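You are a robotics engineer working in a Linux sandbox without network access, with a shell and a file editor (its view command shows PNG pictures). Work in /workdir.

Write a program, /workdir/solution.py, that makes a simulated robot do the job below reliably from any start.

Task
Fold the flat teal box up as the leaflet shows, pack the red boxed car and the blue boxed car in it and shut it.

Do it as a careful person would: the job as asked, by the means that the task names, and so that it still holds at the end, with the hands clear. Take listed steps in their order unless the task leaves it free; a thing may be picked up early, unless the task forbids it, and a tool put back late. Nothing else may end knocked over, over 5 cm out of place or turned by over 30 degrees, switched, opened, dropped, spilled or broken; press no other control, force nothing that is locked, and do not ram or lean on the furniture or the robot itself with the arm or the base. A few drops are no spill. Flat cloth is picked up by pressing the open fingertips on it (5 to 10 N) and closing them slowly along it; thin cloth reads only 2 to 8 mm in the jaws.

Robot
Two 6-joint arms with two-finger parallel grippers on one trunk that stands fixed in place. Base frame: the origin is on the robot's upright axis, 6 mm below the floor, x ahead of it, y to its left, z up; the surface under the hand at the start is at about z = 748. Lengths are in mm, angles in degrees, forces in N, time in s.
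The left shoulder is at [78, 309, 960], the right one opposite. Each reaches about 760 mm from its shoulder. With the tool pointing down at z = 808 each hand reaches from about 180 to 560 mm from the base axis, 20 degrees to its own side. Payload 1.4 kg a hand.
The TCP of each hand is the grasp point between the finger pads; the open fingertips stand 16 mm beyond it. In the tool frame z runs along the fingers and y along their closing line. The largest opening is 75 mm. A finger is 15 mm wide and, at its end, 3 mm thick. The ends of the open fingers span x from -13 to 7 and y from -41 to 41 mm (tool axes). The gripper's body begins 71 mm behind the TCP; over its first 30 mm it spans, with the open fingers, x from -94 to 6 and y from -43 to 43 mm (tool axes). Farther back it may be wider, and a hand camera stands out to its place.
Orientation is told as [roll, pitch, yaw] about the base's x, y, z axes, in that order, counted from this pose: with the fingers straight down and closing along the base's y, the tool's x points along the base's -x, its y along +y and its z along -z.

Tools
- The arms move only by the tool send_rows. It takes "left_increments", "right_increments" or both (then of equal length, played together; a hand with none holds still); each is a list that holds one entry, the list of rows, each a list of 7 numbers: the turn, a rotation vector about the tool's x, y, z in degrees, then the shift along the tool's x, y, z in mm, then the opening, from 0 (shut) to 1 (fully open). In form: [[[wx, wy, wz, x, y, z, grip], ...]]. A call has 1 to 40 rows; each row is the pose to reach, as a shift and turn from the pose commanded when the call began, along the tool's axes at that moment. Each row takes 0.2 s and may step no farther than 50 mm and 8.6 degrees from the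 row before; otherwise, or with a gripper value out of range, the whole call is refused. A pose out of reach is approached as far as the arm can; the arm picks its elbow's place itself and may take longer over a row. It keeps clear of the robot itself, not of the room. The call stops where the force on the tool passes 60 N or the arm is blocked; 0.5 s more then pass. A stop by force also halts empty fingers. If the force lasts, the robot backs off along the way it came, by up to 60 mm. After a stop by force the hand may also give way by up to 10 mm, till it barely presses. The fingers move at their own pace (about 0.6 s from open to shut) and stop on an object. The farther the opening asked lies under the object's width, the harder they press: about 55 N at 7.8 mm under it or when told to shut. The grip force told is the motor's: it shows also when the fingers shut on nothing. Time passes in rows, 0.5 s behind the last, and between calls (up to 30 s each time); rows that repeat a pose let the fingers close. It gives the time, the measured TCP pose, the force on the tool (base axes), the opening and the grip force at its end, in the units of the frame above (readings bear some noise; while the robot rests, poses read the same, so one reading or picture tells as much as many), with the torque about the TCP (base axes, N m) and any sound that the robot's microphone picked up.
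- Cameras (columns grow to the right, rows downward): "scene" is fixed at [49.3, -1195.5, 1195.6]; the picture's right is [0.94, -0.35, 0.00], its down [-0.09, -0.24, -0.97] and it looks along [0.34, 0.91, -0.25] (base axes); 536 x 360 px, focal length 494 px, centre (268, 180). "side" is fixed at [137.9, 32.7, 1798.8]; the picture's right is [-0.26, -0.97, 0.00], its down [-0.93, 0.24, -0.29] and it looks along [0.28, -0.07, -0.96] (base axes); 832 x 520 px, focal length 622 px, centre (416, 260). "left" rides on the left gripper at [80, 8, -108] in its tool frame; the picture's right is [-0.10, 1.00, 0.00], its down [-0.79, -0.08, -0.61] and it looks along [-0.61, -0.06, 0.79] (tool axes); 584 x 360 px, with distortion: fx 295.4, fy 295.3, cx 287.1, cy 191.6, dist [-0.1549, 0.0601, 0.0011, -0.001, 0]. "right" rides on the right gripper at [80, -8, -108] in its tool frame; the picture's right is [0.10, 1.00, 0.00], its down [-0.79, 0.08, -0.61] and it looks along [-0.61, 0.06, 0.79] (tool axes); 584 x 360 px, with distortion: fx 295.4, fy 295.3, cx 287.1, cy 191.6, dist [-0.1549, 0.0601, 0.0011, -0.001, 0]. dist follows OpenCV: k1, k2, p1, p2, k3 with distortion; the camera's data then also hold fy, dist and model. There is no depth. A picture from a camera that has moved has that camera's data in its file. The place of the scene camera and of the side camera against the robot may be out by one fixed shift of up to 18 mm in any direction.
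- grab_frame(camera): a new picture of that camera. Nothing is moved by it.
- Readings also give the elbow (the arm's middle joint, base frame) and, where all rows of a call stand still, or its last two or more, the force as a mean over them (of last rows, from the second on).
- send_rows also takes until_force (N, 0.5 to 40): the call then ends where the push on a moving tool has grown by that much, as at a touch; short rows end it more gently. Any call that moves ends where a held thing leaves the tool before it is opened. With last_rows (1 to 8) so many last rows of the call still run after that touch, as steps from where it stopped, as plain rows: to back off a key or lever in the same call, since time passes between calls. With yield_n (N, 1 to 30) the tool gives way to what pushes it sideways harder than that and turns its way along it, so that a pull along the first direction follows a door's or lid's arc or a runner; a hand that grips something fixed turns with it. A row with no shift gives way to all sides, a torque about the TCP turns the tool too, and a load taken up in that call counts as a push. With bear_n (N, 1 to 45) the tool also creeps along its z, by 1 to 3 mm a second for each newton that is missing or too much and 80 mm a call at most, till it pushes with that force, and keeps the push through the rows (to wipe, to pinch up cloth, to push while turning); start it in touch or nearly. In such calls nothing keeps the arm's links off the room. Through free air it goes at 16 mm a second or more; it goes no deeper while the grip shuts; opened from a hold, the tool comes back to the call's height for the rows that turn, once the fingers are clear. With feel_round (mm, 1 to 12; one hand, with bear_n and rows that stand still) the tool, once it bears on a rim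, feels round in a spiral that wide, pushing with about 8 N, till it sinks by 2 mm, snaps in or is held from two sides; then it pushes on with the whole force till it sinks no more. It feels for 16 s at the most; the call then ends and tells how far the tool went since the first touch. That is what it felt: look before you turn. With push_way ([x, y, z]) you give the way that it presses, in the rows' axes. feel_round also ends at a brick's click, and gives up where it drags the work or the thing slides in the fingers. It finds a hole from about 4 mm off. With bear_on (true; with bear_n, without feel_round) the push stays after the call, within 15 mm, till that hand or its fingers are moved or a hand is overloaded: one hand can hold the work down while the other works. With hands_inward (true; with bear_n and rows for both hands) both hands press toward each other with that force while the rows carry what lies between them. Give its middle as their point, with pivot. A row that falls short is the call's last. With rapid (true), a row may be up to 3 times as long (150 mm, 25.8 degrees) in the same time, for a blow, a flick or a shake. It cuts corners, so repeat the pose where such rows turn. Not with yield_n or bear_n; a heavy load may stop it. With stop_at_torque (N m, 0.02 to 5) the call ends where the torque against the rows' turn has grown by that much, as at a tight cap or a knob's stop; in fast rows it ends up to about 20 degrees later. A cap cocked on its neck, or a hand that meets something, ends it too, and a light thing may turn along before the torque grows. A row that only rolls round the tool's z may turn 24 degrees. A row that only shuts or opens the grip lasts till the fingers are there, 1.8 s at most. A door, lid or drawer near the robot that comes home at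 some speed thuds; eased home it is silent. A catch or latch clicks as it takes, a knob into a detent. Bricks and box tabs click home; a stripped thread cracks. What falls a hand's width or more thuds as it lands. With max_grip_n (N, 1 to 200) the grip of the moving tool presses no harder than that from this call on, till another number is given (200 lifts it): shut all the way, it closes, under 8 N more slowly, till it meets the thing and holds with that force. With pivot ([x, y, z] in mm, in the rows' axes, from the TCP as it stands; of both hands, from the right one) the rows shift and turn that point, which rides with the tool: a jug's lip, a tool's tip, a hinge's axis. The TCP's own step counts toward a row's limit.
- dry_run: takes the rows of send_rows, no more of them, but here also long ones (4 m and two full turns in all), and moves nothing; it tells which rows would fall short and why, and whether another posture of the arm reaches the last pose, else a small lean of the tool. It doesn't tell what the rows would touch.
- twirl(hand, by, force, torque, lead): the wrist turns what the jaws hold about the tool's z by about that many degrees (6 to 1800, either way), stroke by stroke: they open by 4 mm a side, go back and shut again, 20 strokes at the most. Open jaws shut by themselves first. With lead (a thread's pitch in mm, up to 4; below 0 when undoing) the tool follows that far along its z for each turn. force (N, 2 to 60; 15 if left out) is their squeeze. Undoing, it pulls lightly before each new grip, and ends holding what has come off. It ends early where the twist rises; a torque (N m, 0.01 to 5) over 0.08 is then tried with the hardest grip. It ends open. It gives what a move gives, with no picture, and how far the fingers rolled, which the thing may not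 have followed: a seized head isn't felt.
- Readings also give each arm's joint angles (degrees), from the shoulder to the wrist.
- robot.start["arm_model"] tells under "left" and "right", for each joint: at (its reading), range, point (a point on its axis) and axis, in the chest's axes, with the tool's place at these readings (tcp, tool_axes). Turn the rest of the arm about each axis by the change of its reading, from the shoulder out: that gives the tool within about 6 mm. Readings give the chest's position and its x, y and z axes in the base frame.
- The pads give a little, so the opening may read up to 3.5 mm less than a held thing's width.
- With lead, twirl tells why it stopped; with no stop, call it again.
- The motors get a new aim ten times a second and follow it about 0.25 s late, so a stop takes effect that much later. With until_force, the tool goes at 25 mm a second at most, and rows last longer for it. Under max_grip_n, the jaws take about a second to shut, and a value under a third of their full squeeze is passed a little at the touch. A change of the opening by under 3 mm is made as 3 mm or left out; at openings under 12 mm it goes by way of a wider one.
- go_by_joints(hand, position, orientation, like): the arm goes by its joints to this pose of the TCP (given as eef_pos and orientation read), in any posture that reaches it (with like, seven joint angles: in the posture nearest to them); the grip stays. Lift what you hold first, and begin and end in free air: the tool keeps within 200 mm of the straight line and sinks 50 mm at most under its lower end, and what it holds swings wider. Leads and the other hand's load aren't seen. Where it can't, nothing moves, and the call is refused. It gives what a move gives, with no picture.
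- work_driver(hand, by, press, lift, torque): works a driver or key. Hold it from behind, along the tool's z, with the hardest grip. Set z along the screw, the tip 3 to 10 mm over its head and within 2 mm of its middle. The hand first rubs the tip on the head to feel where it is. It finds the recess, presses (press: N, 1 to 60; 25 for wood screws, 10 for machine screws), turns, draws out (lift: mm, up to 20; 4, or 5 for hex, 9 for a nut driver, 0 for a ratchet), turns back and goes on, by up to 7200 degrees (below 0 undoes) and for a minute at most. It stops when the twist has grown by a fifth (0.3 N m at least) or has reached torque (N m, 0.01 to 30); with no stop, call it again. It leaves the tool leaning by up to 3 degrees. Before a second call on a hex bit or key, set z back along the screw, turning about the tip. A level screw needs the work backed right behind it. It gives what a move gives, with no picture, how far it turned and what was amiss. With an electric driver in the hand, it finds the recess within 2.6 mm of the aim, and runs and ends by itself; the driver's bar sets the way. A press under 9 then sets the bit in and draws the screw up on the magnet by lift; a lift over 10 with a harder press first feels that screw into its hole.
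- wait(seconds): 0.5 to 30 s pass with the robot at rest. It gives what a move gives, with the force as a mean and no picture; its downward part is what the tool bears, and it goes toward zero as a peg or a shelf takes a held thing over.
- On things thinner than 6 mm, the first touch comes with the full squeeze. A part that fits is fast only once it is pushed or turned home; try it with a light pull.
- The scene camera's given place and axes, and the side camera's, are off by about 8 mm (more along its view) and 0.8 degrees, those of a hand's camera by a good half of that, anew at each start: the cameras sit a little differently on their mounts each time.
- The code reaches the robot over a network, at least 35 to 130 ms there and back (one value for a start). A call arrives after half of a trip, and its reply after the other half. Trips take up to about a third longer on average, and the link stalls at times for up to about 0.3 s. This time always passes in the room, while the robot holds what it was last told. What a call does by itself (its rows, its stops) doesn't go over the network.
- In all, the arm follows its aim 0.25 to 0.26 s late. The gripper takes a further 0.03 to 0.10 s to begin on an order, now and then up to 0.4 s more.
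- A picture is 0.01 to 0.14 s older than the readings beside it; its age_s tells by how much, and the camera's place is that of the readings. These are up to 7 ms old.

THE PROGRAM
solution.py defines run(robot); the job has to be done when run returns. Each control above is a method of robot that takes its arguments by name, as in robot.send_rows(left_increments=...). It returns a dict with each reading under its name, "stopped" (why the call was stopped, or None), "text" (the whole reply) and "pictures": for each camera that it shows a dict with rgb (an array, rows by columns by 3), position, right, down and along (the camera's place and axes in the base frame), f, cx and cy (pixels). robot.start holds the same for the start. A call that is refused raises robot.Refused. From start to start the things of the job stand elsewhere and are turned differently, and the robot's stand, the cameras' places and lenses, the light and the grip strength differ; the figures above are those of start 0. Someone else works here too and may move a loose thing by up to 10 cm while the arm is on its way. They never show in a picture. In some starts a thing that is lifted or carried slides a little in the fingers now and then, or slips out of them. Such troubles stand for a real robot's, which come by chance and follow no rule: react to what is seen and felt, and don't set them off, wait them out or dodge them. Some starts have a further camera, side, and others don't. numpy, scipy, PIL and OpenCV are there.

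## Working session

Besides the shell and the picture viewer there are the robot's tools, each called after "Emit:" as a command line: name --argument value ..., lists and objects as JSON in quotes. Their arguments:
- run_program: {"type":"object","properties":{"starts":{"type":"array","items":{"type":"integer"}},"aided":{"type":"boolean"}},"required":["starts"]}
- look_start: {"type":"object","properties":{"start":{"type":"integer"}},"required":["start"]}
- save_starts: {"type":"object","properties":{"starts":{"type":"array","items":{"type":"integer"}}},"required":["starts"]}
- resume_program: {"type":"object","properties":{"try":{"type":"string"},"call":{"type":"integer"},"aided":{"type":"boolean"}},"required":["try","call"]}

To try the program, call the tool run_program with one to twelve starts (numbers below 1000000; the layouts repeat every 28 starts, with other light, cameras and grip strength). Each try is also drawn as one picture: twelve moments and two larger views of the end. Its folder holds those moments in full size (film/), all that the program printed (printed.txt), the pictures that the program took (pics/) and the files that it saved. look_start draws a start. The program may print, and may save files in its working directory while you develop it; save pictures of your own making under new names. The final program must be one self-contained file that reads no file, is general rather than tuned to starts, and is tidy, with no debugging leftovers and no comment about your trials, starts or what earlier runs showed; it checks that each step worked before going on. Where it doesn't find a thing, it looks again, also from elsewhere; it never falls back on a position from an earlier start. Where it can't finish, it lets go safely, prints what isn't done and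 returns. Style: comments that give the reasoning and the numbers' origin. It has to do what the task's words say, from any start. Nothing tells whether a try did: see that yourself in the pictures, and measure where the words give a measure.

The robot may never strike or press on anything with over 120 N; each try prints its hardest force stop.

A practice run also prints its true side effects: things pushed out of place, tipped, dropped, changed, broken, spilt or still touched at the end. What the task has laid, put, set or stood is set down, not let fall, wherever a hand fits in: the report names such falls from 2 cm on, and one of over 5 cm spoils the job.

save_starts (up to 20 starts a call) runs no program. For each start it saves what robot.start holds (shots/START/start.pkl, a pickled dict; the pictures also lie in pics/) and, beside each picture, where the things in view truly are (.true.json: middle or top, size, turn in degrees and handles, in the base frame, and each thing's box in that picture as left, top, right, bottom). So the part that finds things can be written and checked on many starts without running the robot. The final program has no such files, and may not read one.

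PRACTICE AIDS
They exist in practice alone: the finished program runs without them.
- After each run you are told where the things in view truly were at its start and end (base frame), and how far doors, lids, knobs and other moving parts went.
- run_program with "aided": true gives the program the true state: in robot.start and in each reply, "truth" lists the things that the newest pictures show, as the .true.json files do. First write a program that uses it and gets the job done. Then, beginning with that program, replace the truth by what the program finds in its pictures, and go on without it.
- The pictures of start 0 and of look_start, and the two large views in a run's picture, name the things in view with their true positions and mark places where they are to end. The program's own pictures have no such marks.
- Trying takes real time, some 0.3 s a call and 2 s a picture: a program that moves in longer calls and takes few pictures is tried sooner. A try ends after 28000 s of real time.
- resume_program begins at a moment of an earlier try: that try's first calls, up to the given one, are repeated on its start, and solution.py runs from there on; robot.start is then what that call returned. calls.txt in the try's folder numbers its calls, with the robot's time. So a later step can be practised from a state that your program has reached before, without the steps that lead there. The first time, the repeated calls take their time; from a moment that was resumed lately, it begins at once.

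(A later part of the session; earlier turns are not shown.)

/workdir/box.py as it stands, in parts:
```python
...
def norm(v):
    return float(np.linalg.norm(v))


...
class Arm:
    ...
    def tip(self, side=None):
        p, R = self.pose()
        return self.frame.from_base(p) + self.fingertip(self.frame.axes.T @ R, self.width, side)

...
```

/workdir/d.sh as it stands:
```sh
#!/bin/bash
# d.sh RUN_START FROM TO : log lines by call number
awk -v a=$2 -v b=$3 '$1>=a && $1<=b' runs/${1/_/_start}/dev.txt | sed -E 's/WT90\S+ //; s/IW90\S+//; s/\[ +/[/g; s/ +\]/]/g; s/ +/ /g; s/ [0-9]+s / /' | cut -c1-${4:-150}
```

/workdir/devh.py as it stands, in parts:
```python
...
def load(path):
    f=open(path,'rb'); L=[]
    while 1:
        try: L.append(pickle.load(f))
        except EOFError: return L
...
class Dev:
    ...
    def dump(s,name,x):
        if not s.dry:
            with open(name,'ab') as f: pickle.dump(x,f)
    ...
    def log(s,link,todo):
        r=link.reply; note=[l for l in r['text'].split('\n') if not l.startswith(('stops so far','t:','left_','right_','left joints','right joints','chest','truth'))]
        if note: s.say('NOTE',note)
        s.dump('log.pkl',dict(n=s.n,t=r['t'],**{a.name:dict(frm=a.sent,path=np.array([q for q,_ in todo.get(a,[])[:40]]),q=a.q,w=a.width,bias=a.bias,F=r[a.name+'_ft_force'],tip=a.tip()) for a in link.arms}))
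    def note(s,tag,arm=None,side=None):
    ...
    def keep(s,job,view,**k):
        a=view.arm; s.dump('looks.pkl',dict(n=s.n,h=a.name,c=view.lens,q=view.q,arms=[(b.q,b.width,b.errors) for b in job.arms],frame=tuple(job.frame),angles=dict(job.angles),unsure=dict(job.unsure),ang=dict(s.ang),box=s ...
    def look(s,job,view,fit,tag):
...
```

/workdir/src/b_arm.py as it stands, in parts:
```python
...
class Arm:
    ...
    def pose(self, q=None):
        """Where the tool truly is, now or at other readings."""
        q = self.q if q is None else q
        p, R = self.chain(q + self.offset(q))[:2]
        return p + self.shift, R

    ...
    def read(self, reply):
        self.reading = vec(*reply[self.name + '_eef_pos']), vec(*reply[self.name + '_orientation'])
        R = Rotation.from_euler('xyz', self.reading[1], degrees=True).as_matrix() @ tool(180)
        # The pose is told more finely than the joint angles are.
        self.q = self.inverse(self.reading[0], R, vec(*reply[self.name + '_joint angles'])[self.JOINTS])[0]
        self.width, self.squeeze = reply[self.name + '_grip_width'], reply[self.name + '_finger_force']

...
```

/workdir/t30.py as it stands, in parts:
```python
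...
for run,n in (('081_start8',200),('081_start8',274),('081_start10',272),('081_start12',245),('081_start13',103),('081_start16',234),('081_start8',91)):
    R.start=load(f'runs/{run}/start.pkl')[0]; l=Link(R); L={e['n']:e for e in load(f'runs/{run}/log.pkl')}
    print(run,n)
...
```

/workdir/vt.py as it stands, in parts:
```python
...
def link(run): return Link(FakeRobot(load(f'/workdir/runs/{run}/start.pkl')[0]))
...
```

```bash
cd /workdir && cat src/b_arm.py
```

```text
# -------------------------------------------------------------------- arms

Pose = namedtuple('Pose', 'p R opening wrench')
OPEN = 75.0
TIP = 16.0                                  # fingertips beyond the TCP
STIFFNESS = vec(80, 80, 80, 10, 10, 10)     # N m/rad: deflection against force read
LEAD = 182                                  # a command 200 mm ahead of the tool counts as blocked
# Balls that cover a hand: x, z (tool frame) and radius.
HAND_BALLS = ((-20, -25, 45), (-44, -65, 62), (-44, -130, 42), (-44, -180, 45), (85, -120, 28), (35, -140, 25))
SHELF_EDGE = vec(168, 893)                  # x and z of the robot's own shelf under its shoulders
MID_POSTURE = vec(25, 40, 95, 45, 90, 0)
# Spread of an arm's errors: joint zeros (degrees), joint scales (degrees per
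# radian), sag (degrees per N m), and the camera's mount (mm, degrees).
ERROR_SPREAD = vec(1.5, 1.5, 1.5, 4, 2, 4, .5, 1, .5, .5, .5, .2,
                   .001, .08, .1, .4, .6, .1, 4, 4, 4, .4, .4, .4)


def braced(hold, push):
    """The hold, taking up most of the level part of the other hand's push."""
    force = -0.8 * push.wrench[:3] * (1, 1, 0)
    return hold._replace(wrench=hold.wrench + np.r_[force, np.cross(push.p - hold.p, force) * Z])


class Arm:
    """Kinematics, calibration and commanded state of one arm."""

    JOINTS = [0, 1, 3, 4, 5, 6]             # the third reading is a fixed joint
    neighbour = ()                          # the other arm where it parks
    shift = NOTHING                         # of the whole arm, from the calibration

    def __init__(self, link, name):
        self.link, self.name = link, name
        self.sign = 1 if name == 'left' else -1
        start = link.reply
        model, chest = start['arm_model'][name], vec(*start['chest position'])
        self.zero, self.range, points, axes = (
            np.array(model[k], float)[self.JOINTS] for k in ('at', 'range', 'point', 'axis'))
        self.points = points + chest
        self.axes = axes / np.linalg.norm(axes, axis=1, keepdims=True)
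        self.tcp = vec(*model['tcp']) + chest
        self.tool_axes = Rotation.from_matrix(np.array(model['tool_axes']).T).as_matrix()
        self.mid_load = self.own_weight(MID_POSTURE)
        self.errors = np.zeros(len(ERROR_SPREAD))
        self.frame = Frame(NOTHING, 0.0)    # the box frame as this arm sees it
        self.q = self.zero
        self.read(start)
        self.bias = np.zeros(6)
        self.rebase(min(OPEN, self.width))

    # Kinematics

    def chain(self, q):
        """TCP, tool axes, and a point and the axis of each joint."""
        R, t, points, axes = np.eye(3), NOTHING, [], []
        for point, axis, angle in zip(self.points, self.axes, q - self.zero):
            points.append(R @ point + t)
            axes.append(R @ axis)
            R = R @ turn(axis * angle)
            t = points[-1] - R @ point
        return R @ self.tcp + t, R @ self.tool_axes, np.array(points), np.array(axes)

    def jacobian(self, q):
        p, _, points, axes = self.chain(q)
        return np.vstack([np.cross(axes, p - points).T, axes.T])

    def inverse(self, p, R, q=None):
        """Joint angles for a tool pose, and how far they miss it."""
        if q is None:
            swing = atan(*(p - self.points[0])[1::-1])
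            roll = self.sign * wrap(atan(R[1, 0], R[0, 0]) - swing - 180)
            q = vec(-self.sign * swing, 35, 90, 50, 90, roll)
        scale = vec(1, 1, 1, 200, 200, 200)  # a radian counts as 200 mm
        for _ in range(60):
            p_now, R_now = self.chain(q)[:2]
            miss = scale * np.r_[p - p_now, np.radians(rotvec(R @ R_now.T))]
            if norm(miss) < 0.03:
                break
            J = scale[:, None] * self.jacobian(q)
            step = np.degrees(np.linalg.solve(J.T @ J + 25 * np.eye(6), J.T @ miss))
            q = q + step * min(1, 20 / abs(step).max())
        return q, norm(miss)

    def margin(self, q):
        return np.minimum(q - self.range[:, 0], self.range[:, 1] - q).min()

    # Calibration: true joint angles = readings + zero, scale and sag errors

    def own_weight(self, q):
        """Joint torques from rough link masses; only their trend matters."""
        p, R, at, axes = self.chain(q)
        centres = np.array([(at[1] + at[2]) / 2, (at[2] + at[3]) / 2, (at[3] + at[4]) / 2,
                            at[4], p + R @ vec(-40, 0, -85)])
        kg = vec(1, 1, .4, .4, .8)
        moments = [kg[max(j - 1, 0):] @ (centres[max(j - 1, 0):] - at[j]) for j in range(6)]
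        return np.sum(axes * np.cross(moments, -9.81e-3 * Z), axis=1)

    def error_terms(self, q):
        return np.array([np.ones(6), np.radians(q - MID_POSTURE), self.own_weight(q) - self.mid_load])

    def offset(self, q):
        return (self.errors[:18].reshape(3, 6) * self.error_terms(q)).sum(0)

    def pose(self, q=None):
        """Where the tool truly is, now or at other readings."""
        q = self.q if q is None else q
        p, R = self.chain(q + self.offset(q))[:2]
        return p + self.shift, R

    def mount(self, errors=None):
        """The camera's place and axes in the tool frame."""
        errors = self.errors if errors is None else errors
        axes = turn(Z * (90 + 5.59 * self.sign)) @ turn(U * -37.76)
        return vec(80, 8 * self.sign, -108) + errors[18:21], axes @ turn(errors[21:])

    def joints_for(self, pose, q=None):
        """Readings at which the tool truly has this pose, and the command
        that also makes it push with the pose's wrench."""
        true, miss = self.inverse(pose.p - self.shift, pose.R, None if q is None else q + self.offset(q))
        q = true - self.offset(true - self.offset(true))
        J = self.jacobian(q)
        give = J.T @ pose.wrench / 1000 / STIFFNESS
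        command = q + self.bias + np.degrees(give) * LEAD / max(LEAD, norm(J[:3] @ give))
        expect(miss < 1 and self.margin(command) > 1, f'the {self.name} hand cannot reach {pose.p.round()}')
        return q, command

    def within_reach(self, pose):
        """The pose, leaning toward the shoulder about the fingertips if the arm is too short for it."""
        axis = np.cross(Z, heading(atan(*(self.points[0] - pose.p)[1::-1])))
        for lean in range(0, 17, 2):
            R = turn(axis * lean) @ pose.R
            leaning = pose._replace(p=pose.p + TIP * (pose.R - R)[:, 2], R=R)
            with suppress(Trouble):
                if all(self.margin(q) > 2 and q[2] > 12 for q in self.joints_for(leaning)):
                    return leaning
        return pose

    # State

    def read(self, reply):
        self.reading = vec(*reply[self.name + '_eef_pos']), vec(*reply[self.name + '_orientation'])
        R = Rotation.from_euler('xyz', self.reading[1], degrees=True).as_matrix() @ tool(180)
        # The pose is told more finely than the joint angles are.
        self.q = self.inverse(self.reading[0], R, vec(*reply[self.name + '_joint angles'])[self.JOINTS])[0]
        self.width, self.squeeze = reply[self.name + '_grip_width'], reply[self.name + '_finger_force']

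    def rebase(self, opening):
        """The robot now commands the measured pose."""
        self.sent = self.q
        self.aim = Pose(*self.pose(), opening, np.zeros(6))

    def recalibrate(self, errors, shift):
        self.errors, self.shift = errors, shift
        self.aim = Pose(*self.pose(self.sent - self.bias), self.aim.opening, np.zeros(6))

    def trim(self):
        """In free air, take part of the gap between command and reading into
        later commands; the rest is joint friction, which changes sides."""
        self.bias = self.bias + 0.4 * (self.sent - self.q - self.bias)

    # Poses and moves in the box frame

    @staticmethod
    def fingertip(R, gap, side):
        """From the TCP to the point between the fingertips, or to the tip of
        the finger that lies toward `side`."""
        return R @ vec(0, 0 if side is None else np.sign(R[:, 1] @ side) * (gap / 2 + 1), TIP)

    def at(self, point, R, gap=0, side=None, force=NOTHING, opening=None):
        """Pose with a fingertip at `point` that pushes with `force`.  The jaws
        are `gap` apart; a smaller `opening` makes them squeeze."""
        axes = self.frame.axes
        lever, force = axes @ self.fingertip(R, gap, side), axes @ force
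        return Pose(self.frame.to_base(point) - lever, axes @ R,
                    gap if opening is None else opening, np.r_[force, np.cross(lever, force)])

    def tip(self, side=None):
        p, R = self.pose()
        return self.frame.from_base(p) + self.fingertip(self.frame.axes.T @ R, self.width, side)

    def go(self, *poses, **how):
        self.link.move({self: poses}, **how)

    def travel(self, pose, rest=1):
        self.link.travel({self: pose}, rest)

    def jaws(self, opening, grip=None, rest=0):
        self.go(self.aim._replace(opening=opening), grip=grip, rest=rest)

    def nip(self, order):
        """Shut to an opening from well apart, since smaller changes are left out."""
        self.jaws(order + 7)
        self.jaws(order)
        return self.width

    def feel_shut(self, width, force):
        """Shut on a frail thing, a millimetre farther each time, until it is held with `force`.

        A force limit will not do: the jaws keep it in steps of 3 mm, which
        crush a weak carton.  They also take such a step where they end 0.5 mm
        short of an order.  As they travel whole millimetres from where they
        last touched, the order has to be the widest that gives its millimetre.
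        """
        order = None
        for _ in range(18):
            if order is None or self.squeeze > 0.35:
                free = self.nip(width + 2)
                order = free + 0.25
                for more in (0.25, 0.12, 0.06):
                    order += more * (self.nip(order + more) < free + 0.5)
                expect(self.width < order + 1.1, 'what is between the fingers stands askew')
                order -= 2.05
            order -= 1
            width = self.nip(order)
            DEV.say('nip', round(order, 2), width, self.squeeze)  #dev
            if self.squeeze > force:
                return
        raise Trouble('nothing is between the fingers')

    @property
    def holding(self):
        return self.squeeze > 0.8 and self.width > 1

    def shove(self, point, way, R, force, limit, gap, side, holds=()):
        """Push a fingertip to a point, harder along `way` while it lags, up to
        `limit` N.  Returns the force that it took; the arm gives 5 mm per N.
        `holds` has the arm and pose of a hand that keeps the box from sliding."""
        for _ in range(5):
            push = self.at(point, R, gap, side, way * force)
            self.link.move({self: [push], **{arm: [braced(hold, push)] for arm, hold in holds}}, step=6, rest=1)
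            lag, before = (point - self.tip(side)) @ way, force
            DEV.note(f'shove {force:.1f} lag {lag:.1f} {point}', self, side)  #dev
            force = min(limit, force + np.clip(lag / 5, -1, 2))
            if force < before + 0.5:
                break
        return force

    def balls(self, q):
        """Centres and radii of balls that cover the hand and the forearm."""
        p, R, joints, _ = self.chain(q)
        return ([(p + R @ vec(x, 0, z), radius) for x, z, radius in HAND_BALLS]
                + [(centre, 40) for centre in np.linspace(joints[2], joints[3], 6)])

    def can_reach(self, *poses, elbow=5):
        """With room to spare in the joints, the elbow bent, and clear of the shelf and the parked arm."""
        def clear(centre, radius):
            return (norm(np.maximum(centre[::2] - SHELF_EDGE, 0)) > radius + 8
                    and all(norm(centre - c) > radius + r + 50 for c, r in self.neighbour))

        try:
            return all(self.margin(q) > 5 and q[2] > elbow and all(clear(*ball) for ball in self.balls(q))
                       for pose in poses for q in self.joints_for(pose))
        except Trouble:
            return False


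class Link:
    """Turns poses into rows, and keeps track of what the robot was told."""

    def __init__(self, robot):
        self.robot, self.reply = robot, robot.start
        self.arms = Arm(self, 'left'), Arm(self, 'right')
        self.clicks = 0

    def call(self, control, **arguments):
        try:
            self.reply = getattr(self.robot, control)(**arguments)
        except self.robot.Refused as refusal:
            raise Trouble(f'{control} was refused: {refusal}') from None
        self.clicks += sum(sounds.count('click') for sounds in re.findall('heard:.*', self.reply['text']))
        for arm in self.arms:
            arm.read(self.reply)

    def wait(self, seconds):
        self.call('wait', seconds=seconds)

    def picture(self, arm):
        return self.robot.grab_frame(camera=arm.name)['pictures'][arm.name]

    def move(self, ways, step=30, swing=7, rest=0, **how):
        """Straight lines through the poses of each arm, in step with each
        other.  A row spans `step` mm, `swing` degrees and 2.5 N at most."""
        ways = {arm: [arm.within_reach(pose) for pose in way] for arm, way in ways.items()}
        paths = {arm: [arm.aim] for arm in ways}
        for k in range(max(map(len, ways.values()))):
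            legs = {arm: (paths[arm][-1], way[min(k, len(way) - 1)]) for arm, way in ways.items()}
            rows = max(max(norm(b.p - a.p) / step, norm(rotvec(a.R.T @ b.R)) / swing,
                           norm((b.wrench - a.wrench)[:3]) / 2.5, 1) for a, b in legs.values())
            for arm, (a, b) in legs.items():
                paths[arm] += [Pose(a.p + t * (b.p - a.p), a.R @ turn(t * rotvec(a.R.T @ b.R)),
                                    a.opening + t * (b.opening - a.opening),
                                    a.wrench + t * (b.wrench - a.wrench))
                               for t in np.linspace(0, 1, int(np.ceil(rows - 1e-6)) + 1)[1:]]
        commands = {}
        for arm, path in paths.items():
            q, commands[arm] = arm.q, []
            for pose in path[1:]:
                q, command = arm.joints_for(pose, q)
                commands[arm].append((command, pose.opening))
        self.play(commands, rest, **how)
        for arm, path in paths.items():
            arm.aim = path[-1]

    def travel(self, goals, rest=1, **how):
        """A long move through free air.  It is straight in the joints, so the
        wrist never has to roll through its stop."""
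        goals = {arm: arm.within_reach(pose) for arm, pose in goals.items()}
        self.play({arm: [(arm.joints_for(pose)[1], pose.opening)] for arm, pose in goals.items()}, rest, **how)
        for arm, pose in goals.items():
            arm.aim = pose

    @staticmethod
    def spaced(commands):
        """The joint commands, with more between those too far apart for a row."""
        rows = {arm: [(arm.sent, None)] for arm in commands}
        for step in zip(*commands.values()):
            rates = [arm.jacobian(q) @ (end - rows[arm][-1][0]) for arm, (end, _) in zip(rows, step)
                     for q in np.linspace(rows[arm][-1][0], end, 3)]
            count = 1 + int(max(max(norm(np.radians(r[:3])) / 33, norm(r[3:]) / 7.3) for r in rates))
            for arm, (end, opening) in zip(rows, step):
                rows[arm] += [(q, opening) for q in np.linspace(rows[arm][-1][0], end, count + 1)[1:]]
        return {arm: rows[arm][1:] for arm in rows}

    def play(self, commands, rest=0, grip=None):
        """Send joint commands as rows, 40 to a call."""
        todo = self.spaced({arm: rows + rows[-1:] * rest for arm, rows in commands.items()})
        options, stops = {} if grip is None else {'max_grip_n': grip}, 0
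        holding = [arm for arm in self.arms if arm.holding]
        while any(todo.values()):
            self.call('send_rows', **options, **{
                arm.name + '_increments': [self.increments(arm, rows[:40])] for arm, rows in todo.items()})
            DEV.log(self, todo)  #dev
            stop = re.search('.*commanded pose is now the measured|.*out of reach.*', self.reply['text'])
            if not stop:
                for arm, rows in todo.items():
                    arm.sent, todo[arm] = rows[:40][-1][0], rows[40:]
                continue
            why, row = stop[0], re.search(r'row (\d+)', stop[0])
            todo = {arm: rows[min(int(row[1]), len(rows)) - 1 if row else 0:] for arm, rows in todo.items()}
            for arm in todo if 'out of reach' in why else self.arms:
                arm.rebase(arm.aim.opening)
                if 'out of reach' in why:   # the command stays close to the row that fell short
                    arm.sent = todo[arm][0][0]
            # Go on where a row was missed by next to nothing, or the hands still hold what they held.
            harmless = 'short by 0.0 mm' in why or 'held thing' in why and all(arm.holding for arm in holding)
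            stops += 1
            expect(stops < 5 and row and harmless, why)
            for arm in todo:
                self.resync(arm)
            todo = self.spaced(todo)

    @staticmethod
    def increments(arm, rows):
        p0, R0 = arm.chain(arm.sent)[:2]
        poses = [(arm.chain(q), np.clip(opening / OPEN, 0, 1)) for q, opening in rows]
        return [np.r_[rotvec(R0.T @ R), R0.T @ (p - p0), grip].tolist() for (p, R, _, _), grip in poses]

    def resync(self, arm):
        """Rows are relative, so a call that is cut short leaves the commanded pose
        in doubt.  An absolute move to where the hand is makes it known again."""
        q = arm.q
        self.call('go_by_joints', hand=arm.name, position=arm.reading[0].tolist(),
                  orientation=arm.reading[1].tolist(), like=list(self.reply[arm.name + '_joint angles']))
        arm.rebase(arm.aim.opening)
        arm.sent = q
```

```bash
cd /workdir && cat src/d_view.py
```

```text
# ----------------------------------------------------------- seeing the box

Fit = namedtuple('Fit', 'frame angles axes origin covariance found share seen')
# Outline of a finger: z, x of its back, its thickness (tool frame).
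FINGER = ((17, -7, 3), (-20, -42, 12), (-58, -94, 29))
# How far a fit may stray from the expected tilts, yaw (degrees) and x, y, z.
CALIBRATED = vec(.3, .3, 4, 12, 12, 1.2)
UNCALIBRATED = vec(10, 10, 10, 60, 60, 60)


def sample(image, pixels):
    return map_coordinates(image, np.moveaxis(pixels, -1, 0)[::-1], order=1, mode='nearest')


class View:
    """A hand camera's picture, with the camera's place at that moment."""

    def __init__(self, arm, picture):
        self.arm, self.q, self.lens = arm, arm.q, picture
        self.locate()
        self.rgb = picture['rgb'].astype(np.float32)
        r, g, b = np.moveaxis(cv2.GaussianBlur(self.rgb, (0, 0), 0.6), 2, 0)
        self.cyan = (g + b) / 2 - r
        # +1 on teal in any light; -1 on wood, grey and the blue car.
        teal = (self.cyan - 2.5 * np.maximum(b - 1.3 * g, 0)) / (r + g + b + 30)
        # Slits and far cut edges are too thin to lose the colour: they count by their dip.
        around = cv2.morphologyEx(self.cyan, cv2.MORPH_CLOSE, np.ones((7, 7)))
        dip = (around - self.cyan) / (abs(around) + 12)
        self.teal = np.maximum(np.minimum((teal - 0.055) / 0.045, 1) - 4 * np.maximum(dip - 0.15, 0), -1)
        self.free = self.not_robot()

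    def locate(self):
        """Work out the camera's place with the arm's present calibration."""
        (p, R), (place, axes) = self.arm.pose(self.q), self.arm.mount()
        self.eye, self.axes, self.tip = p + R @ place, R @ axes, p + TIP * R[:, 2]

    def in_lens(self, points):
        """Pixels of points in the camera's frame; far off for those out of view."""
        k1, k2, p1, p2, _ = self.lens['dist']
        depth = np.maximum(points[..., 2], 1e-3)
        x, y = points[..., 0] / depth, points[..., 1] / depth
        rr = np.minimum(x * x + y * y, 3)
        x, y = np.clip(x, -9, 9), np.clip(y, -9, 9)
        radial = 1 + rr * (k1 + k2 * rr) + 2 * (p1 * y + p2 * x)
        return np.stack([self.lens['f'] * (x * radial + p2 * rr) + self.lens['cx'] - 0.5,
                         self.lens['fy'] * (y * radial + p1 * rr) + self.lens['cy'] - 0.5], axis=-1)

    def pixels(self, points):
        return self.in_lens((points - self.eye) @ self.axes)

    @staticmethod
    def lookup(image, pixels):
        column, row = np.moveaxis(np.rint(pixels).astype(int), -1, 0)
        return image[row.clip(0, image.shape[0] - 1), column.clip(0, image.shape[1] - 1)]

    def not_robot(self):
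        free = np.zeros(self.teal.shape, np.uint8)
        free[1:300, 1:-1] = 1               # the gripper's body fills the rows below
        for arm in self.arm.link.arms:
            p, R = arm.pose()
            for s in (-1, 1):
                finger = np.array([(x, s * (arm.width / 2 + y), z) for z, back, thick in FINGER
                                   for x in (back, 7) for y in (0, thick)]) @ R.T + p
                if ((finger - self.eye) @ self.axes[:, 2]).min() > 30:
                    cv2.fillConvexPoly(free, cv2.convexHull(self.pixels(finger).astype(np.int32)), 0)
            for centre, radius in arm.balls(arm.q + arm.offset(arm.q)) if arm is not self.arm else ():
                centre = centre + arm.shift
                depth = (centre - self.eye) @ self.axes[:, 2]
                if depth > radius:
                    cv2.circle(free, self.pixels(centre).astype(int).tolist(),
                               int(1.15 * radius * self.lens['f'] / depth), 0, -1)
        return cv2.erode(free, np.ones((9, 9), np.uint8)) > 0

    def normals(self, points, ways, across):
        pixels = self.pixels(points)
        normals = (self.pixels(points + ways) - pixels)[:, ::-1] * (1, -1)
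        normals *= np.sum(normals * (self.pixels(points + across) - pixels), axis=1, keepdims=True)
        return pixels, normals / (np.linalg.norm(normals, axis=1, keepdims=True) + 1e-12)

    @staticmethod
    def drops(image, pixels, normals, offsets):
        """By how much the image falls over 2 px, at offsets along the normals."""
        at = pixels[:, None] + normals[:, None] * offsets[..., None]
        return sample(image, at - normals[:, None]) - sample(image, at + normals[:, None])

    def find_edges(self, pixels, normals, reach):
        """Offsets along the normals to where the teal ends, and which were found."""
        offsets = np.arange(-reach, reach + 0.1, 0.5)
        drops = self.drops(self.teal, pixels, normals, offsets)
        drops *= self.lookup(self.free, pixels[:, None] + normals[:, None] * offsets[:, None])
        best = np.argmax(drops * np.exp(-0.5 * (offsets / reach) ** 2), axis=1)
        # The unscaled colour difference tells the exact place: blur doesn't shift it.
        near = offsets[best, None] + np.arange(-2, 2.1, 0.5)
        weights = self.drops(self.cyan, pixels, normals, near)
        weights = np.maximum(weights - 0.6 * weights.max(1, keepdims=True), 1e-6)
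        return np.sum(weights * near, 1) / weights.sum(1), drops[np.arange(len(best)), best] > 0.6

    def match(self, shape, axes, origin, reach, panels=True):
        """The model's edges in view, and where the picture has them."""
        index, points, ways, across = shape.edges(
            (self.eye - origin) @ axes, 1.7 / self.lens['f'],
            lambda points: panels & self.lookup(self.free, self.pixels(points @ axes.T + origin)))
        points = points @ axes.T + origin
        pixels, normals = self.normals(points, ways @ axes.T, across @ axes.T)
        return (index, points, pixels, normals) + self.find_edges(pixels, normals, reach)

    def search(self, frame, angles, reach, swing, step):
        """The frame within `reach` and `swing` that has most teal just inside
        the box's outline and least just outside, with that score."""
        eye, margin = frame.from_base(self.eye), 1.1 * step
        _, points, _, across = Shape(angles).edges(eye, margin / norm(eye), lambda points: points[:, 0] < np.inf)
        every = len(points) // 90 + 1
        probes = np.array([points - margin * across, points + margin * across])[:, ::every]
        grid = np.arange(-reach, reach + 0.1, step)
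        shifts = np.array([(x, y, 0) for x in grid for y in grid])
        teal, best = cv2.GaussianBlur(self.teal, (0, 0), 1.5) * self.free, []
        for yaw in np.linspace(-swing, swing, 2 * int(swing / step * 2) + 1):
            turned = Frame(frame.origin, frame.yaw + yaw)
            inside, outside = self.lookup(teal, self.pixels(turned.to_base(probes)[:, None] + shifts[:, None]))
            # An outline across plain card or plain table counts against a place.
            scores = (np.sum(inside - outside - 0.6 * abs(inside * outside), axis=1)
                      - np.linalg.norm(shifts, axis=1) / step / 3 - abs(yaw) / step)
            best.append((scores.max(), Frame(frame.origin + shifts[scores.argmax()], turned.yaw)))
        return max(best, key=lambda b: b[0])

    def scan(self, fit, name, low, high):
        """The angle of one crease at which most edges are where they should be."""
        k = NAMES.index(name)
        panels = (TURNS_WITH[:, k] | TURNS_WITH[k])[EDGE_PANEL]

        def score(angle):
            offsets, found = self.match(Shape({**fit.angles, name: angle}), fit.axes, fit.origin, 4, panels)[4:]
            return np.sum(found * np.exp(-0.5 * (offsets / 2) ** 2) - 0.35) - 0.01 * abs(angle - fit.angles[name])

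        return max(np.arange(low, high + 1, 2.0), key=score)

    def fit(self, frame, angles, spread=CALIBRATED, play=None, reaches=(10, 6, 4, 2.5, 2.5), skip=()):
        """Refine the box's pose and crease angles on the edges.  `play` tells by
        how much each crease may have changed; panels in `skip` are left out.
        The pose turns about the fingertip, where it has to be right."""
        spread = np.r_[spread, [(play or {}).get(name, 0.01) for name in NAMES]]
        panels = ~TURNS_WITH[:, [NAMES.index(name) for name in skip]].any(1)[EDGE_PANEL]
        x = np.zeros(len(spread))

        def state():
            R = turn(x[:3])
            return (R @ frame.axes, self.tip + R @ (frame.origin - self.tip) + x[3:6],
                    {name: angles.get(name, 0) + change for name, change in zip(NAMES, x[6:])})

        for reach in reaches:
            axes, origin, now = state()
            shape = Shape(now)
            index, points, pixels, normals, offsets, found = self.match(shape, axes, origin, reach, panels)
            # Pixels that an edge shifts per mm that its point moves, then per unknown.
            rate = np.array([np.sum((self.pixels(points + e) - pixels) * normals, 1) for e in np.eye(3)]).T
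            J = [np.radians(np.cross(points - self.tip, rate)), rate]
            for k, panel in enumerate(PANELS.values()):
                pivot = axes @ (shape.R[k] @ panel.pivot + shape.t[k]) + origin
                J.append(np.radians(np.cross(points - pivot, rate) @ axes @ shape.R[k] @ panel.axis)
                         * TURNS_WITH[EDGE_PANEL[index], k])
            J, change = np.column_stack(J), np.zeros(len(x))
            for scale in (1, 0.5, 0.25, 0.25):
                # Neighbouring samples share their errors: each counts as good to 2 px.
                weights = found / (1 + ((offsets - J @ change) / (scale * reach)) ** 2) / 2 ** 2
                covariance = np.linalg.inv((J.T * weights) @ J + np.diag(spread ** -2))
                change = covariance @ ((J.T * weights) @ offsets - x / spread ** 2)
            x += change
        good = found & (abs(offsets - J @ change) < 1.3)
        axes, origin, now = state()
        yaw = frame.yaw + x[2]
        level = Frame(self.tip - turn(Z * yaw) @ axes.T @ (self.tip - origin), yaw)
        seen = dict(zip(NAMES, np.bincount(EDGE_PANEL[index], good, len(NAMES))))
        return Fit(level, now, axes, origin, covariance, good.sum(), good.sum() / max(len(good), 1), seen)
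```

```bash
cd /workdir && cp -r src src_bak_113 && cat w_all.py && python - <<'E'
s=open('devh.py').read()
s=s.replace("s.dump('log.pkl',dict(n=s.n,t=r['t'],","s.dump('log.pkl',dict(n=s.n,t=r['t'],cars=s.cars,box=s.box,")
s=s.replace("tip=a.tip()) for a in link.arms","tip=a.tip(),pose=a.pose()) for a in link.arms")
s=s.replace("arms=[(b.q,b.width,b.errors) for b in job.arms],","arms=[(b.q,b.width,b.errors) for b in job.arms],shift=a.shift,")
open('devh.py','w').write(s)
E
cat rl.py | head -30; cat src/j_lid.py
```

```text
import sys; sys.path.insert(0,'/workdir')
import box,traceback,glob
from box import *
from devh import *
box.ATTEMPTS=5; box.print=lambda *a:0
def run(robot):
    k0=0
    if robot.start['t']>1:
        f=[f for f in sorted(glob.glob('/workdir/runs/*/state_*.pkl')) if f[14:17]>='073']
        key=[*robot.start['left_eef_pos'],*robot.start['right_eef_pos']]
        f=min(f[::-1],key=lambda f:round(norm(np.concatenate([a.reading[0] for a in pickle.load(open(f,'rb'))[0].arms])-key),2))
        job=DEV.restore(robot,f); k0=int(f[f.rindex('_')+1:-4]); DEV.say('FROM',f)
    else: job=Job(Counted(robot))
    DEV.dump('start.pkl',load(f[:f.rindex('/')]+'/start.pkl')[0] if k0 else {k:v for k,v in robot.start.items() if k!='pictures'})
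    for k in range(k0,len(STEPS)):
        if k>k0: DEV.save(job,k)
        if not job.attempt(STEPS[k][1]): print('FAILED',k); return
    DEV.say('DONE')
"""replay looks: rl.py run:n run:n ... -> v/rl.png"""
from vt import *
import box
def rebuild(run,L):
    job=Job(FakeRobot(load(f'/workdir/runs/{run}/start.pkl')[0]))
    for a,(q,w,e) in zip(job.arms,L['arms']): a.q,a.width,a.errors=q,w,e
    job.frame=Frame(*L['frame']); job.angles=dict(L['angles']); job.unsure=dict(L['unsure']); job.link.picture=lambda a:L['c']
    DEV.dry=True; DEV.box=L['box']; DEV.ang=L['ang']
    try: DEV.off=pickle.load(open(f'/workdir/runs/{run}/state_1.pkl','rb'))[3]
    except Exception:
        import glob; g=glob.glob(f'/workdir/runs/*_{run.split("_")[1]}/state_*.pkl'); DEV.off=pickle.load(open(sorted(g)[-1],'rb'))[3] if g else None
    return job,job.arms[L['h']=='right']
def replay(run,L):
    job,arm=rebuild(run,L); got=[]
    DEV.look=lambda j,v,f,t:got.append((v,f))
    try: job.look(arm)
    except Trouble as e: pass
    return job,*got[-1]
if __name__=='__main__':
    ims=[]
    for a in sys.argv[1:]:
        run,n=a.split(':'); run=run if 'start' in run else run.replace('_','_start'); L=[l for l in load(f'/workdir/runs/{run}/looks.pkl') if l['n']==int(n)][-1]
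        job,v,f=replay(run,L); ims.append(draw(v,f,1.3,f'{a} {f.share:.2f}/{f.found} {DEV.rel(f.frame)}'))
    ims+=[ims[0]*0]*(len(ims)%2 if len(ims)>1 else 0)
    cv2.imwrite('/workdir/v/rl.png',np.vstack([np.hstack(ims[i:i+2]) for i in range(0,len(ims),2)]))
# ------------------------------------------------------------------ the lid

def on_lid(back, lid, reach):
    return Shape({'back wall': back, 'lid': lid}).spot('lid', reach, 0, -2.2)


def on_flap(lid, flap):
    return Shape({'back wall': 90, 'lid': lid, 'flap': flap}).spot('flap', 19, 0, -2.2)[0]


def lid_tool(u, lean):
    """Jaws along u, the wrist leaning away from the tray.  Far out it also
    leans toward the robot, which keeps it off the leaflets."""
    return turn(V * lean) @ tool(270, np.interp(u, (90, 200), (0, 24)), 270)


LID_TOOL, FLAP_TOOL = lid_tool(0, 33), tool(270, 22, 130)
STOP_TOOL = tool(330, 38, 152)              # against the front wall, leaning clear of the flap's arc
BACK_FACE = 71.5                            # u of a fingertip against the upright back wall
CREASE_MOMENT = 120                         # N mm that bend a long crease


class Job(Folder):
    def push_lid(self, back, lid, reach, lean, share=1.0, gap=0, extra=NOTHING):
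        point, normal = on_lid(back, lid, reach)
        return self.right.at(point, lid_tool(point[0], lean), gap, -U if gap else None,
                             normal * share * CREASE_MOMENT / reach + extra)

    def raise_back_wall(self):
        """Tip the tray, get a finger under the lid and push it up.  The back
        wall sinks again to about 35 degrees, which leaves the tray open."""
        left, right = self.arms
        self.hover(right, vec(262, 0, 75), tool(270, 20, 0), 0)
        left.go(left.at(*tipped(FRONT_HOLD, -70.5, 14)), swing=3, rest=1)
        DEV.note('tipped', left)  #dev
        right.go(right.at((255, 0, 25), lid_tool(255, 36)), right.at((215, 0, 15), lid_tool(215, 42)), step=10, rest=1)
        left.go(left.at(*FRONT_HOLD, force=-Z * 6), swing=3, rest=1)
        DEV.note('down', right)  #dev
        self.worked('back wall', 76)
        right.go(*(self.push_lid(back, 8, reach, lean, 0.8)
                   for back, reach, lean in ((25, 105, 42), (45, 95, 42), (70, 85, 32), (92, 75, 20))), step=10, rest=2)
        DEV.note('up', right)  #dev
        right.go(*(self.push_lid(back, 0, reach, lean, 0)
                   for back, reach, lean in ((80, 85, 28), (60, 105, 38), (36, 125, 38), (34, 155, 22))),
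                 right.at((270, -20, 160), tool(270, 15, 0)), step=15)
        DEV.note('rest')  #dev

    def stand_lid_up(self):
        """Raise the back wall by the lid.  Returns how far from the lid's crease the finger ends."""
        right, back = self.right, min(self.angles['back wall'], 38)
        self.worked('back wall', 90)
        if self.angles['lid'] > 20:
            # A lid that was bent before is pushed low, or its wings would come down on the back ears.
            right.go(*(right.at((u, 0, z), LID_TOOL, 55, -U, -U * push) for u, z, push in
                       ((175, 95, 0), (125, 56, 0), (85, 56, 1), (55, 56, 2.2), (32, 68, 1.5))), step=8, rest=1)
            DEV.note('low', right, -U)  #dev
            return 52
        right.go(self.push_lid(back - 7, 0, 150, 30, 0, 40), self.push_lid(back - 6, 0, 115, 40, 0, 40), step=15)
        right.go(self.push_lid(65, 0, 112, 34, 1, 72), self.push_lid(91, 8, 105, 25, 1, 72), step=8, rest=1)
        DEV.note('up', right, -U)  #dev
        for down in (3, 4.5, 6, 7.5, 9):    # N that slide the finger down the lid
            right.go(self.push_lid(91, 10, 52, 28, 1, 72, -Z * down), step=8, rest=1)
            reach = norm((right.tip(-U) - on_lid(90, 0, 0)[0])[::2])
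            DEV.note(f'slid {reach:.0f}', right, -U)  #dev
            if reach < 57:
                break
        right.go(*(self.push_lid(91, lid, reach, 33, 1, 72, -Z * 1.5 * (lid < 35)) for lid in range(20, 63, 7)), step=8)
        return reach

    def lower_lid(self):
        """Push the lid close to its crease, so that this bends and not the back
        wall's.  The left fingers keep the box from sliding away."""
        left, right = self.arms
        self.hover(left, vec(-100, 0, 80), FLAP_TOOL, 0)
        self.hover(right, vec(280, -30, 170), tool(270, 15, 0), 72)
        left.go(*(left.at((u, 0, z), STOP_TOOL) for u, z in ((-90, 55), (-87, 23), (-76, 23))), step=10)
        reach = self.stand_lid_up()
        self.worked('lid', 68)
        point, normal = on_lid(90, 68, reach)
        extra = normal * (right.shove(point, normal, LID_TOOL, 2.2, 6, 72, -U) - 2.2)
        expect(abs((point - right.tip(-U)) @ normal) < 6, 'the lid does not come down as it should')
        # The other finger goes behind the back wall and takes up the push on the flap.
        gap = (BACK_FACE - point[0]) / cos(33) - 1
        right.go(self.push_lid(90, 68, reach, 33, 1, gap, extra), rest=2)
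        DEV.note(f'backed {extra}', right, -U)  #dev
        left.go(left.at((-98, 0, 32), STOP_TOOL), left.at((-104, 0, 80), FLAP_TOOL), step=15, rest=2)
        return reach, gap, extra

    def tuck_flap(self, reach, gap, extra):
        """Hold the flap past square while both hands lower it behind the front wall."""
        left, right = self.arms
        self.angles.update({'back wall': 90, 'lid': 64})
        self.unsure = {'lid': (45, 80)}
        self.look(left)
        start, first, force = self.angles['back wall'] + self.angles['lid'] - 90, self.angles['flap'], 4
        left.go(left.at(on_flap(start, first - 25), FLAP_TOOL), step=15, rest=1)
        self.worked('lid', 85)
        # The lid's and the flap's angle, and the shares of their pushes.
        for lid, flap, down, share in ((start, first, 1, 0), (start, first + 15, 0.65, 0.8), (start, 108, 0.55, 1),
                                       (max(start, 66), 108, 0.6, 1), (73, 106, 0.9, 1), (79, 103, 1.3, 1),
                                       (85, 103, 1.9, 0.9)):
            guide = min(lid, 79)            # the left finger stops over the front wall
            push = force * share * vec(sin(guide), 0, -cos(guide)) - Z * (70 < lid < 80)
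            counter = extra - U * force * share * 0.6
            self.link.move({left: [left.at(on_flap(guide, flap), FLAP_TOOL, force=push)],
                            right: [self.push_lid(90, lid + 68 - start, reach, 33, down, gap, counter)]},
                           step=4, rest=2)
            DEV.note(f'{lid:.0f} {flap:.0f} {force:.1f} front {right.tip(-U)} rear {right.tip(U)}', left)  #dev
            if flap > 100:                  # the distance between the hands tells the flap's angle
                lag = on_flap(guide, flap)[0] - left.tip()[0] + right.tip(U)[0] - BACK_FACE
                force = np.clip(force + lag / 5, 2, 10)
        self.link.move({left: [left.at(on_flap(79, 103) - U * 8, FLAP_TOOL)],
                        right: [self.push_lid(90, 88, reach, 33, 1.65, gap, extra)]}, step=4, rest=1)
        DEV.note('eased')  #dev
        left.go(left.at((-100, 0, 70), FLAP_TOOL))

    def shut(self):
        right, reach = self.right, 52
        if self.angles['lid'] < 75:
            reach, gap, extra = self.lower_lid()
            self.tuck_flap(reach, gap, extra)
        else:                               # the flap is in, but not all the way
            self.hover(right, vec(70, 0, 130), tool(270, 20, 0), 70)
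            right.go(self.push_lid(90, 60, reach, 25, 0, 70), step=10)
        right.go(*(self.push_lid(90, 91, reach, 25, share, 70) for share in (1.8, 2.4)), step=4, rest=2)
        DEV.note('pressed', right, -U)  #dev
        right.go(self.push_lid(90, 91, reach, 25, 0, 70), self.push_lid(90, 40, reach, 25, 0, 70),
                 right.at((150, 0, 170), tool(270, 20, 0), OPEN), step=8)
        self.park(*self.arms)
        self.check_shut()

    def check_shut(self):
        """After time to spring open, the lid still hides the cars and lies level."""
        self.link.wait(5)
        views = [self.view_from(self.left, (*self.frame.origin[:2], 115, 10, 115, 300))]
        DEV.peek(self, self.left)  #dev
        DEV.say('cars', [round(find_car(views, c, self.frame.origin, 50).score, 2) for c in self.cars])  #dev
        self.park(self.left)
        expect(all(find_car(views, colour, self.frame.origin, 50).score < CAR_SCORE for colour in self.cars),
               'the lid has sprung open')
        self.angles.update({'back wall': 88, 'lid': 93, 'flap': 86})
        self.loose, self.unsure = {}, {}
        view = self.hover(self.right, vec(-25, -35, 105), tool(270, 18, 270))
        self.park(self.right)
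        # Seen from the side, a lid that stands proud shows above the far wall.
        above = self.right.frame.to_base(np.linspace((-55, 72, 52.5), (-30, 72, 52.5), 12))
        DEV.say('proud', view.lookup(view.teal, view.pixels(above)).mean())  #dev
        expect(view.lookup(view.teal, view.pixels(above)).mean() < 0, 'the lid is not all the way down')

    def lay_out(self):
        for colour in WAITING:
            self.put_aside(colour)
        # A side wall is the handle by which the box is moved, so one is raised where the blank lies.
        for _ in range(5):
            walls = [name for name in SIDE_WALLS if self.stance(name, (0, 10))]
            if max(map(self.angles.get, SIDE_WALLS)) > 48:
                break
            if walls:
                self.raise_side_wall(max(walls, key=self.angles.get))
            else:
                self.drag(360, np.copysign(40, self.frame.origin[1]))
        self.bring(FOR_SIDES)
        for colour in WAITING:
            self.put_aside(colour)

    def fold_sides(self):
        for name in SIDE_WALLS:
            if self.angles[name] < 55:
                self.bring(FOR_SIDES)
                if not self.stance(name):   # it lies just between the ranges of the two arms
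                    self.bring(tuple(FOR_SIDES + 10 * U - 40 * PANELS[name].out))
                self.raise_side_wall(name)
        self.bring(FOR_SIDES)
        self.overbend_left_wall()

    def fold_first_ear(self):
        self.fold_ear(self.right, 'right front ear', 62, helper=self.left)

    def fold_front(self):
        left, right = self.arms
        self.hover(right, vec(40, -100, 90), wall_hold(75)[1])
        start = self.angles['right wall']
        self.hold_at(right, wall_hold(start), FOR_FRONT)
        right.go(*(right.at(*wall_hold(angle), force=-Z * 8) for angle in sweep(start, 82, 8)), swing=4, rest=2)
        self.angles['right wall'] = 82
        if self.angles['front wall'] < 25:
            self.fold_ear(left, 'left front ear', 60)
        self.roll_inner_wall()
        self.lock_tabs()

    def fold_back_ears(self):
        self.hold_at(self.left, FRONT_HOLD, FOR_BACK)
        self.fold_ear(self.right, 'right back ear', 84)
        self.fold_ear(self.right, 'left back ear', 84)

    def fold_wings(self):
        for name, place, R, along, peak, enough, tilt in (('right wing', FOR_WING, tool(0), 190, 174, 88, 29),
                                                          ('left wing', FOR_BACK, tool(0), 190, 174, 88, 38),
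                                                          ('flap', FOR_BACK, tool(270), 0, 122, 54, 38)):
            if self.angles[name] > enough and name not in self.unsure:
                continue
            self.hold_at(self.left, FRONT_HOLD, place)
            expect(any(self.crease(self.right, name, along, R, peak, enough, tilt) for _ in range(STROKES)),
                   f'the {name} does not stay up')

    def fold_back_wall(self):
        if self.angles['back wall'] < 28:
            self.hold_at(self.left, FRONT_HOLD, FOR_BACK)
            self.raise_back_wall()
            self.carry(self.left, FRONT_HOLD, FOR_LID)
            self.unpinch(self.left, FRONT_HOLD)
        self.hover(self.left, vec(-60, 25, 95), tool(200, 10, 135))
        expect(self.angles['back wall'] > 28, 'the back wall does not stay up')
        self.press_front(self.left, 0, 330)             # as the box's handle, it may have worked its way up

    def pack_red(self):
        self.pack('red')
        self.park(self.left)

    def pack_blue(self):
        right = self.right
        self.park(right)
        self.pack('blue')
        right.go(right.at((30, -31, 170), tool(-20, 8, 0), OPEN), right.at((200, -31, 185), tool(270), OPEN))

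    def attempt(self, step):
        """Do a step.  After any trouble let go, see how things stand, and take it up again."""
        slack = 1.8
        for count in range(ATTEMPTS):
            try:
                if count and self.cars:
                    self.find_box()
                    if self.place:
                        self.bring(self.place, slack)
                step(self)
                return True
            except Trouble as trouble:
                print(trouble)
                DEV.trouble(trouble)  #dev
                slack = 0.6 if 'reach' in str(trouble) else 1.8 if count < 2 else 1
                self.let_go()
        return False


ATTEMPTS = 8
STEPS = (('find the box and the cars', Job.survey), ('lay out the work', Job.lay_out),
         ('fold the side walls', Job.fold_sides), ('fold the front ears', Job.fold_first_ear),
         ('roll and lock the front wall', Job.fold_front), ('fold the back ears', Job.fold_back_ears),
         ("fold the lid's wings and flap", Job.fold_wings), ('fold the back wall', Job.fold_back_wall),
         ('pack the red car', Job.pack_red), ('pack the blue car', Job.pack_blue), ('shut the box', Job.shut))


def run(robot):
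    job = Job(robot)
    for k, (_, step) in enumerate(STEPS):
        if not job.attempt(step):
            print('Not done:', ', '.join(what for what, _ in STEPS[k:]))
            return
    print('The box is folded, packed and shut.')
```

Emit:
resume_program --try "113_start347" --call 379 --aided true

```text
start 347: the program ran to its end; ended at 1253 s after 228 calls; force stops 0; side effects: none; picture: runs/114_start347/film.png
truly, at the start (base frame, mm): flat teal box middle [431.0, 50.0, 746.0], turned -77.0 degrees; boxed car middle [522.0, 270.0, 759.0], turned 51.0 degrees; flat teal box inside top [433.0, 51.0, 748.0], turned -77.0 degrees; boxed car middle [559.0, -209.0, 760.0], turned 80.0 degrees; block battery middle [282.0, 507.0, 755.0], turned -85.0 degrees; battery cover middle [289.0, 428.0, 757.0], turned -85.0 degrees; square mast middle [425.0, 480.0, 824.0], turned -85.0 degrees; knurled top nut middle [266.0, 581.0, 756.0], turned -175.0 degrees; white lamp pod middle [254.0, 670.0, 757.0], turned -85.0 degrees; carburetor middle [409.0, -405.0, 758.0], turned -85.0 degrees; crank pulley middle [406.0, -325.0, 753.0], turned -85.0 degrees; start tree base middle [405.0, 649.0, 764.0], turned -85.0 degrees; finned valve cover middle [518.0, -395.0, 754.0], turned -85.0 degrees; intake manifold middle [516.0, -315.0, 757.0], turned -85.0 degrees; start tree leaflet middle [603.0, 666.0, 878.0], turned -85.0 degrees; flat teal box left front ear middle [319.0, 125.0, 746.0], turned to -0.0 degrees (shut 90.0, open 0.0)
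truly, at the end (base frame, mm): flat teal box middle [331.0, 37.0, 746.0], turned -157.0 degrees; boxed car middle [360.0, 45.0, 762.0], turned -67.0 degrees; flat teal box inside top [331.0, 35.0, 748.0], turned -157.0 degrees; boxed car middle [306.0, 4.0, 781.0], turned -67.0 degrees; flat teal box lid flap middle [418.0, -166.0, 841.0], turned to 64.5 degrees (shut 90.0, open 0.0); flat teal box right lid wing middle [328.0, -138.0, 811.0], turned to 89.2 degrees (shut 90.0, open 0.0); crank pulley middle [406.0, -325.0, 753.0], turned -85.0 degrees; flat teal box lid middle [396.0, -114.0, 795.0], turned to -1.0 degrees (shut 90.0, open 0.0); flat teal box wall top middle [305.0, 98.0, 790.0], turned to 86.1 degrees (shut 90.0, open 0.0); flat teal box left front ear middle [350.0, 117.0, 768.0], turned to 89.5 degrees (shut 90.0, open 0.0); flat teal box front wall middle [303.0, 101.0, 768.0], turned to 89.3 degrees (shut 90.0, open 0.0); flat teal box inner wall middle [306.0, 94.0, 769.0], turned to 92.9 degrees (shut 90.0, open 0.0); battery cover middle [289.0, 428.0, 757.0], turned -85.0 degrees; carburetor middle [409.0, -405.0, 758.0], turned -85.0 degrees; flat teal box right front ear middle [259.0, 78.0, 768.0], turned to 89.5 degrees (shut 90.0, open 0.0); flat teal box left lid wing middle [459.0, -82.0, 811.0], turned to 93.5 degrees (shut 90.0, open 0.0)
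truly, parts that move: flat teal box left front ear turns from 90 (shut) to 0 (open) degrees: -0 at the start, -58.9 to 150.9 on the way, 89.5 at the end; flat teal box left side turns from 90 (shut) to 0 (open) degrees: 0 at the start, 0 to 155.5 on the way, 89.2 at the end; flat teal box right front ear turns from 90 (shut) to 0 (open) degrees: -0 at the start, -2.5 to 145.6 on the way, 89.5 at the end; flat teal box left back ear turns from 90 (shut) to 0 (open) degrees: 0 at the start, -58.9 to 172 on the way, 90.6 at the end; flat teal box front wall turns from 90 (shut) to 0 (open) degrees: -0 at the start, -0 to 90.7 on the way, 89.3 at the end; flat teal box wall top turns from 90 (shut) to 0 (open) degrees: -0 at the start, -0 to 89.3 on the way, 86.1 at the end; flat teal box inner wall turns from 90 (shut) to 0 (open) degrees: 0 at the start, 0 to 119.8 on the way, 92.9 at the end; flat teal box back wall turns from 90 (shut) to 0 (open) degrees: -0 at the start, -0.7 to 88.7 on the way, 27.7 at the end
FAILED 9
```

```bash
cd /workdir && cat > st_carry.py <<'E'
import sys,pickle
from devh import load
import numpy as np
from box import *
run,a,b=sys.argv[1].replace('_','_start'),int(sys.argv[2]),int(sys.argv[3]); h=sys.argv[4] if len(sys.argv)>4 else 'right'
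for e in load(f'runs/{run}/log.pkl'):
    if a<=e['n']<=b and e['cars']:
        p,R=e[h]['pose']; t=min(e['cars'],key=lambda t:norm(t['centre']-p))
        print(e['n'],p,'car',t['centre'],'in tool',(t['centre']-p)@R,'yaw',t['yaw'],'tilt',t.get('tilt'),e[h]['w'])
E
python st_carry.py 114_347 380 416 | awk 'NR<4 || NR>22'; ./d.sh 114_347 400 417
```

```text
380 [ 312.8 -266.6  966.4] car [286.0, -259.0, 760.0] in tool [ 73.5  14.2 194.3] yaw -91.0 tilt 1 75.0
381 [ 284.1 -269.2  833.7] car [286.0, -259.0, 760.0] in tool [-9.6 -2.1 73.8] yaw -91.0 tilt 1 75.0
383 [ 286.  -265.   772.1] car [286.0, -259.0, 760.0] in tool [-6.   0.2 12.1] yaw -91.0 tilt 1 66.0
403 [ 285.  -265.2  770.5] car [286.0, -259.0, 760.0] in tool [-6.2 -0.7 10.5] yaw -91.0 tilt 1 41.1
404 [ 285.  -265.2  770.5] car [286.0, -259.0, 760.0] in tool [-6.2 -0.7 10.5] yaw -91.0 tilt 1 45.1
405 [ 285.  -265.2  770.5] car [286.0, -259.0, 760.0] in tool [-6.2 -0.7 10.5] yaw -91.0 tilt 1 38.7
406 [ 283.3 -265.7  779. ] car [284.0, -259.0, 768.0] in tool [-6.7 -0.4 11. ] yaw -91.0 tilt 2 38.7
407 [ 251.6 -117.6  830.7] car [252.0, -112.0, 819.0] in tool [-5.7  0.1 11.7] yaw -95.0 tilt 2 38.7
408 [307.7  13.3 793. ] car [306.0, 16.0, 781.0] in tool [-3.1  0.5 12. ] yaw -68.0 tilt 26 38.3
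409 [307.7  13.4 792.9] car [306.0, 16.0, 781.0] in tool [-3.   0.5 11.9] yaw -68.0 tilt 26 38.3
410 [307.7  13.4 792.9] car [306.0, 16.0, 781.0] in tool [-3.   0.5 11.9] yaw -68.0 tilt 26 38.3
411 [307.7  13.4 792.9] car [306.0, 16.0, 781.0] in tool [-3.   0.5 11.9] yaw -68.0 tilt 26 38.3
412 [307.6  13.5 792.8] car [306.0, 16.0, 781.0] in tool [-2.9  0.5 11.8] yaw -68.0 tilt 26 38.3
413 [307.9  13.4 792.6] car [306.0, 16.0, 781.0] in tool [-3.1  0.7 11.6] yaw -68.0 tilt 26 54.1
414 [307.9  12.1 866.6] car [306.0, 16.0, 781.0] in tool [-4.3 -0.3 85.6] yaw -68.0 tilt 26 54.1
415 [308.   12.6 866.6] car [306.0, 16.0, 781.0] in tool [-3.9  0.2 85.6] yaw -68.0 tilt 26 54.1
405 nip 38.48 38.7 3.5
405 gripped blue [268. 0. -0.] [279.9 -165.6 8.4] 38.7 g4 <331 50 746 -68 0> BW27 FL64 FW89 IW91 LBE91 LFE90 LS89 LW94 RBE91 RFE90 RS89 RW89 WT88
407 over 68 [131.2 -137.4 68.7] 38.7 g4 
408 NOTE ['stopped in row 18 (right hand): the held thing left the tool; the commanded pose is now the measured one']
408 TROUBLE stopped in row 18 (right hand): the held thing left the tool; the commanded pose is now the measured pack_blue:1959 pack:1390 carry_car:13
```

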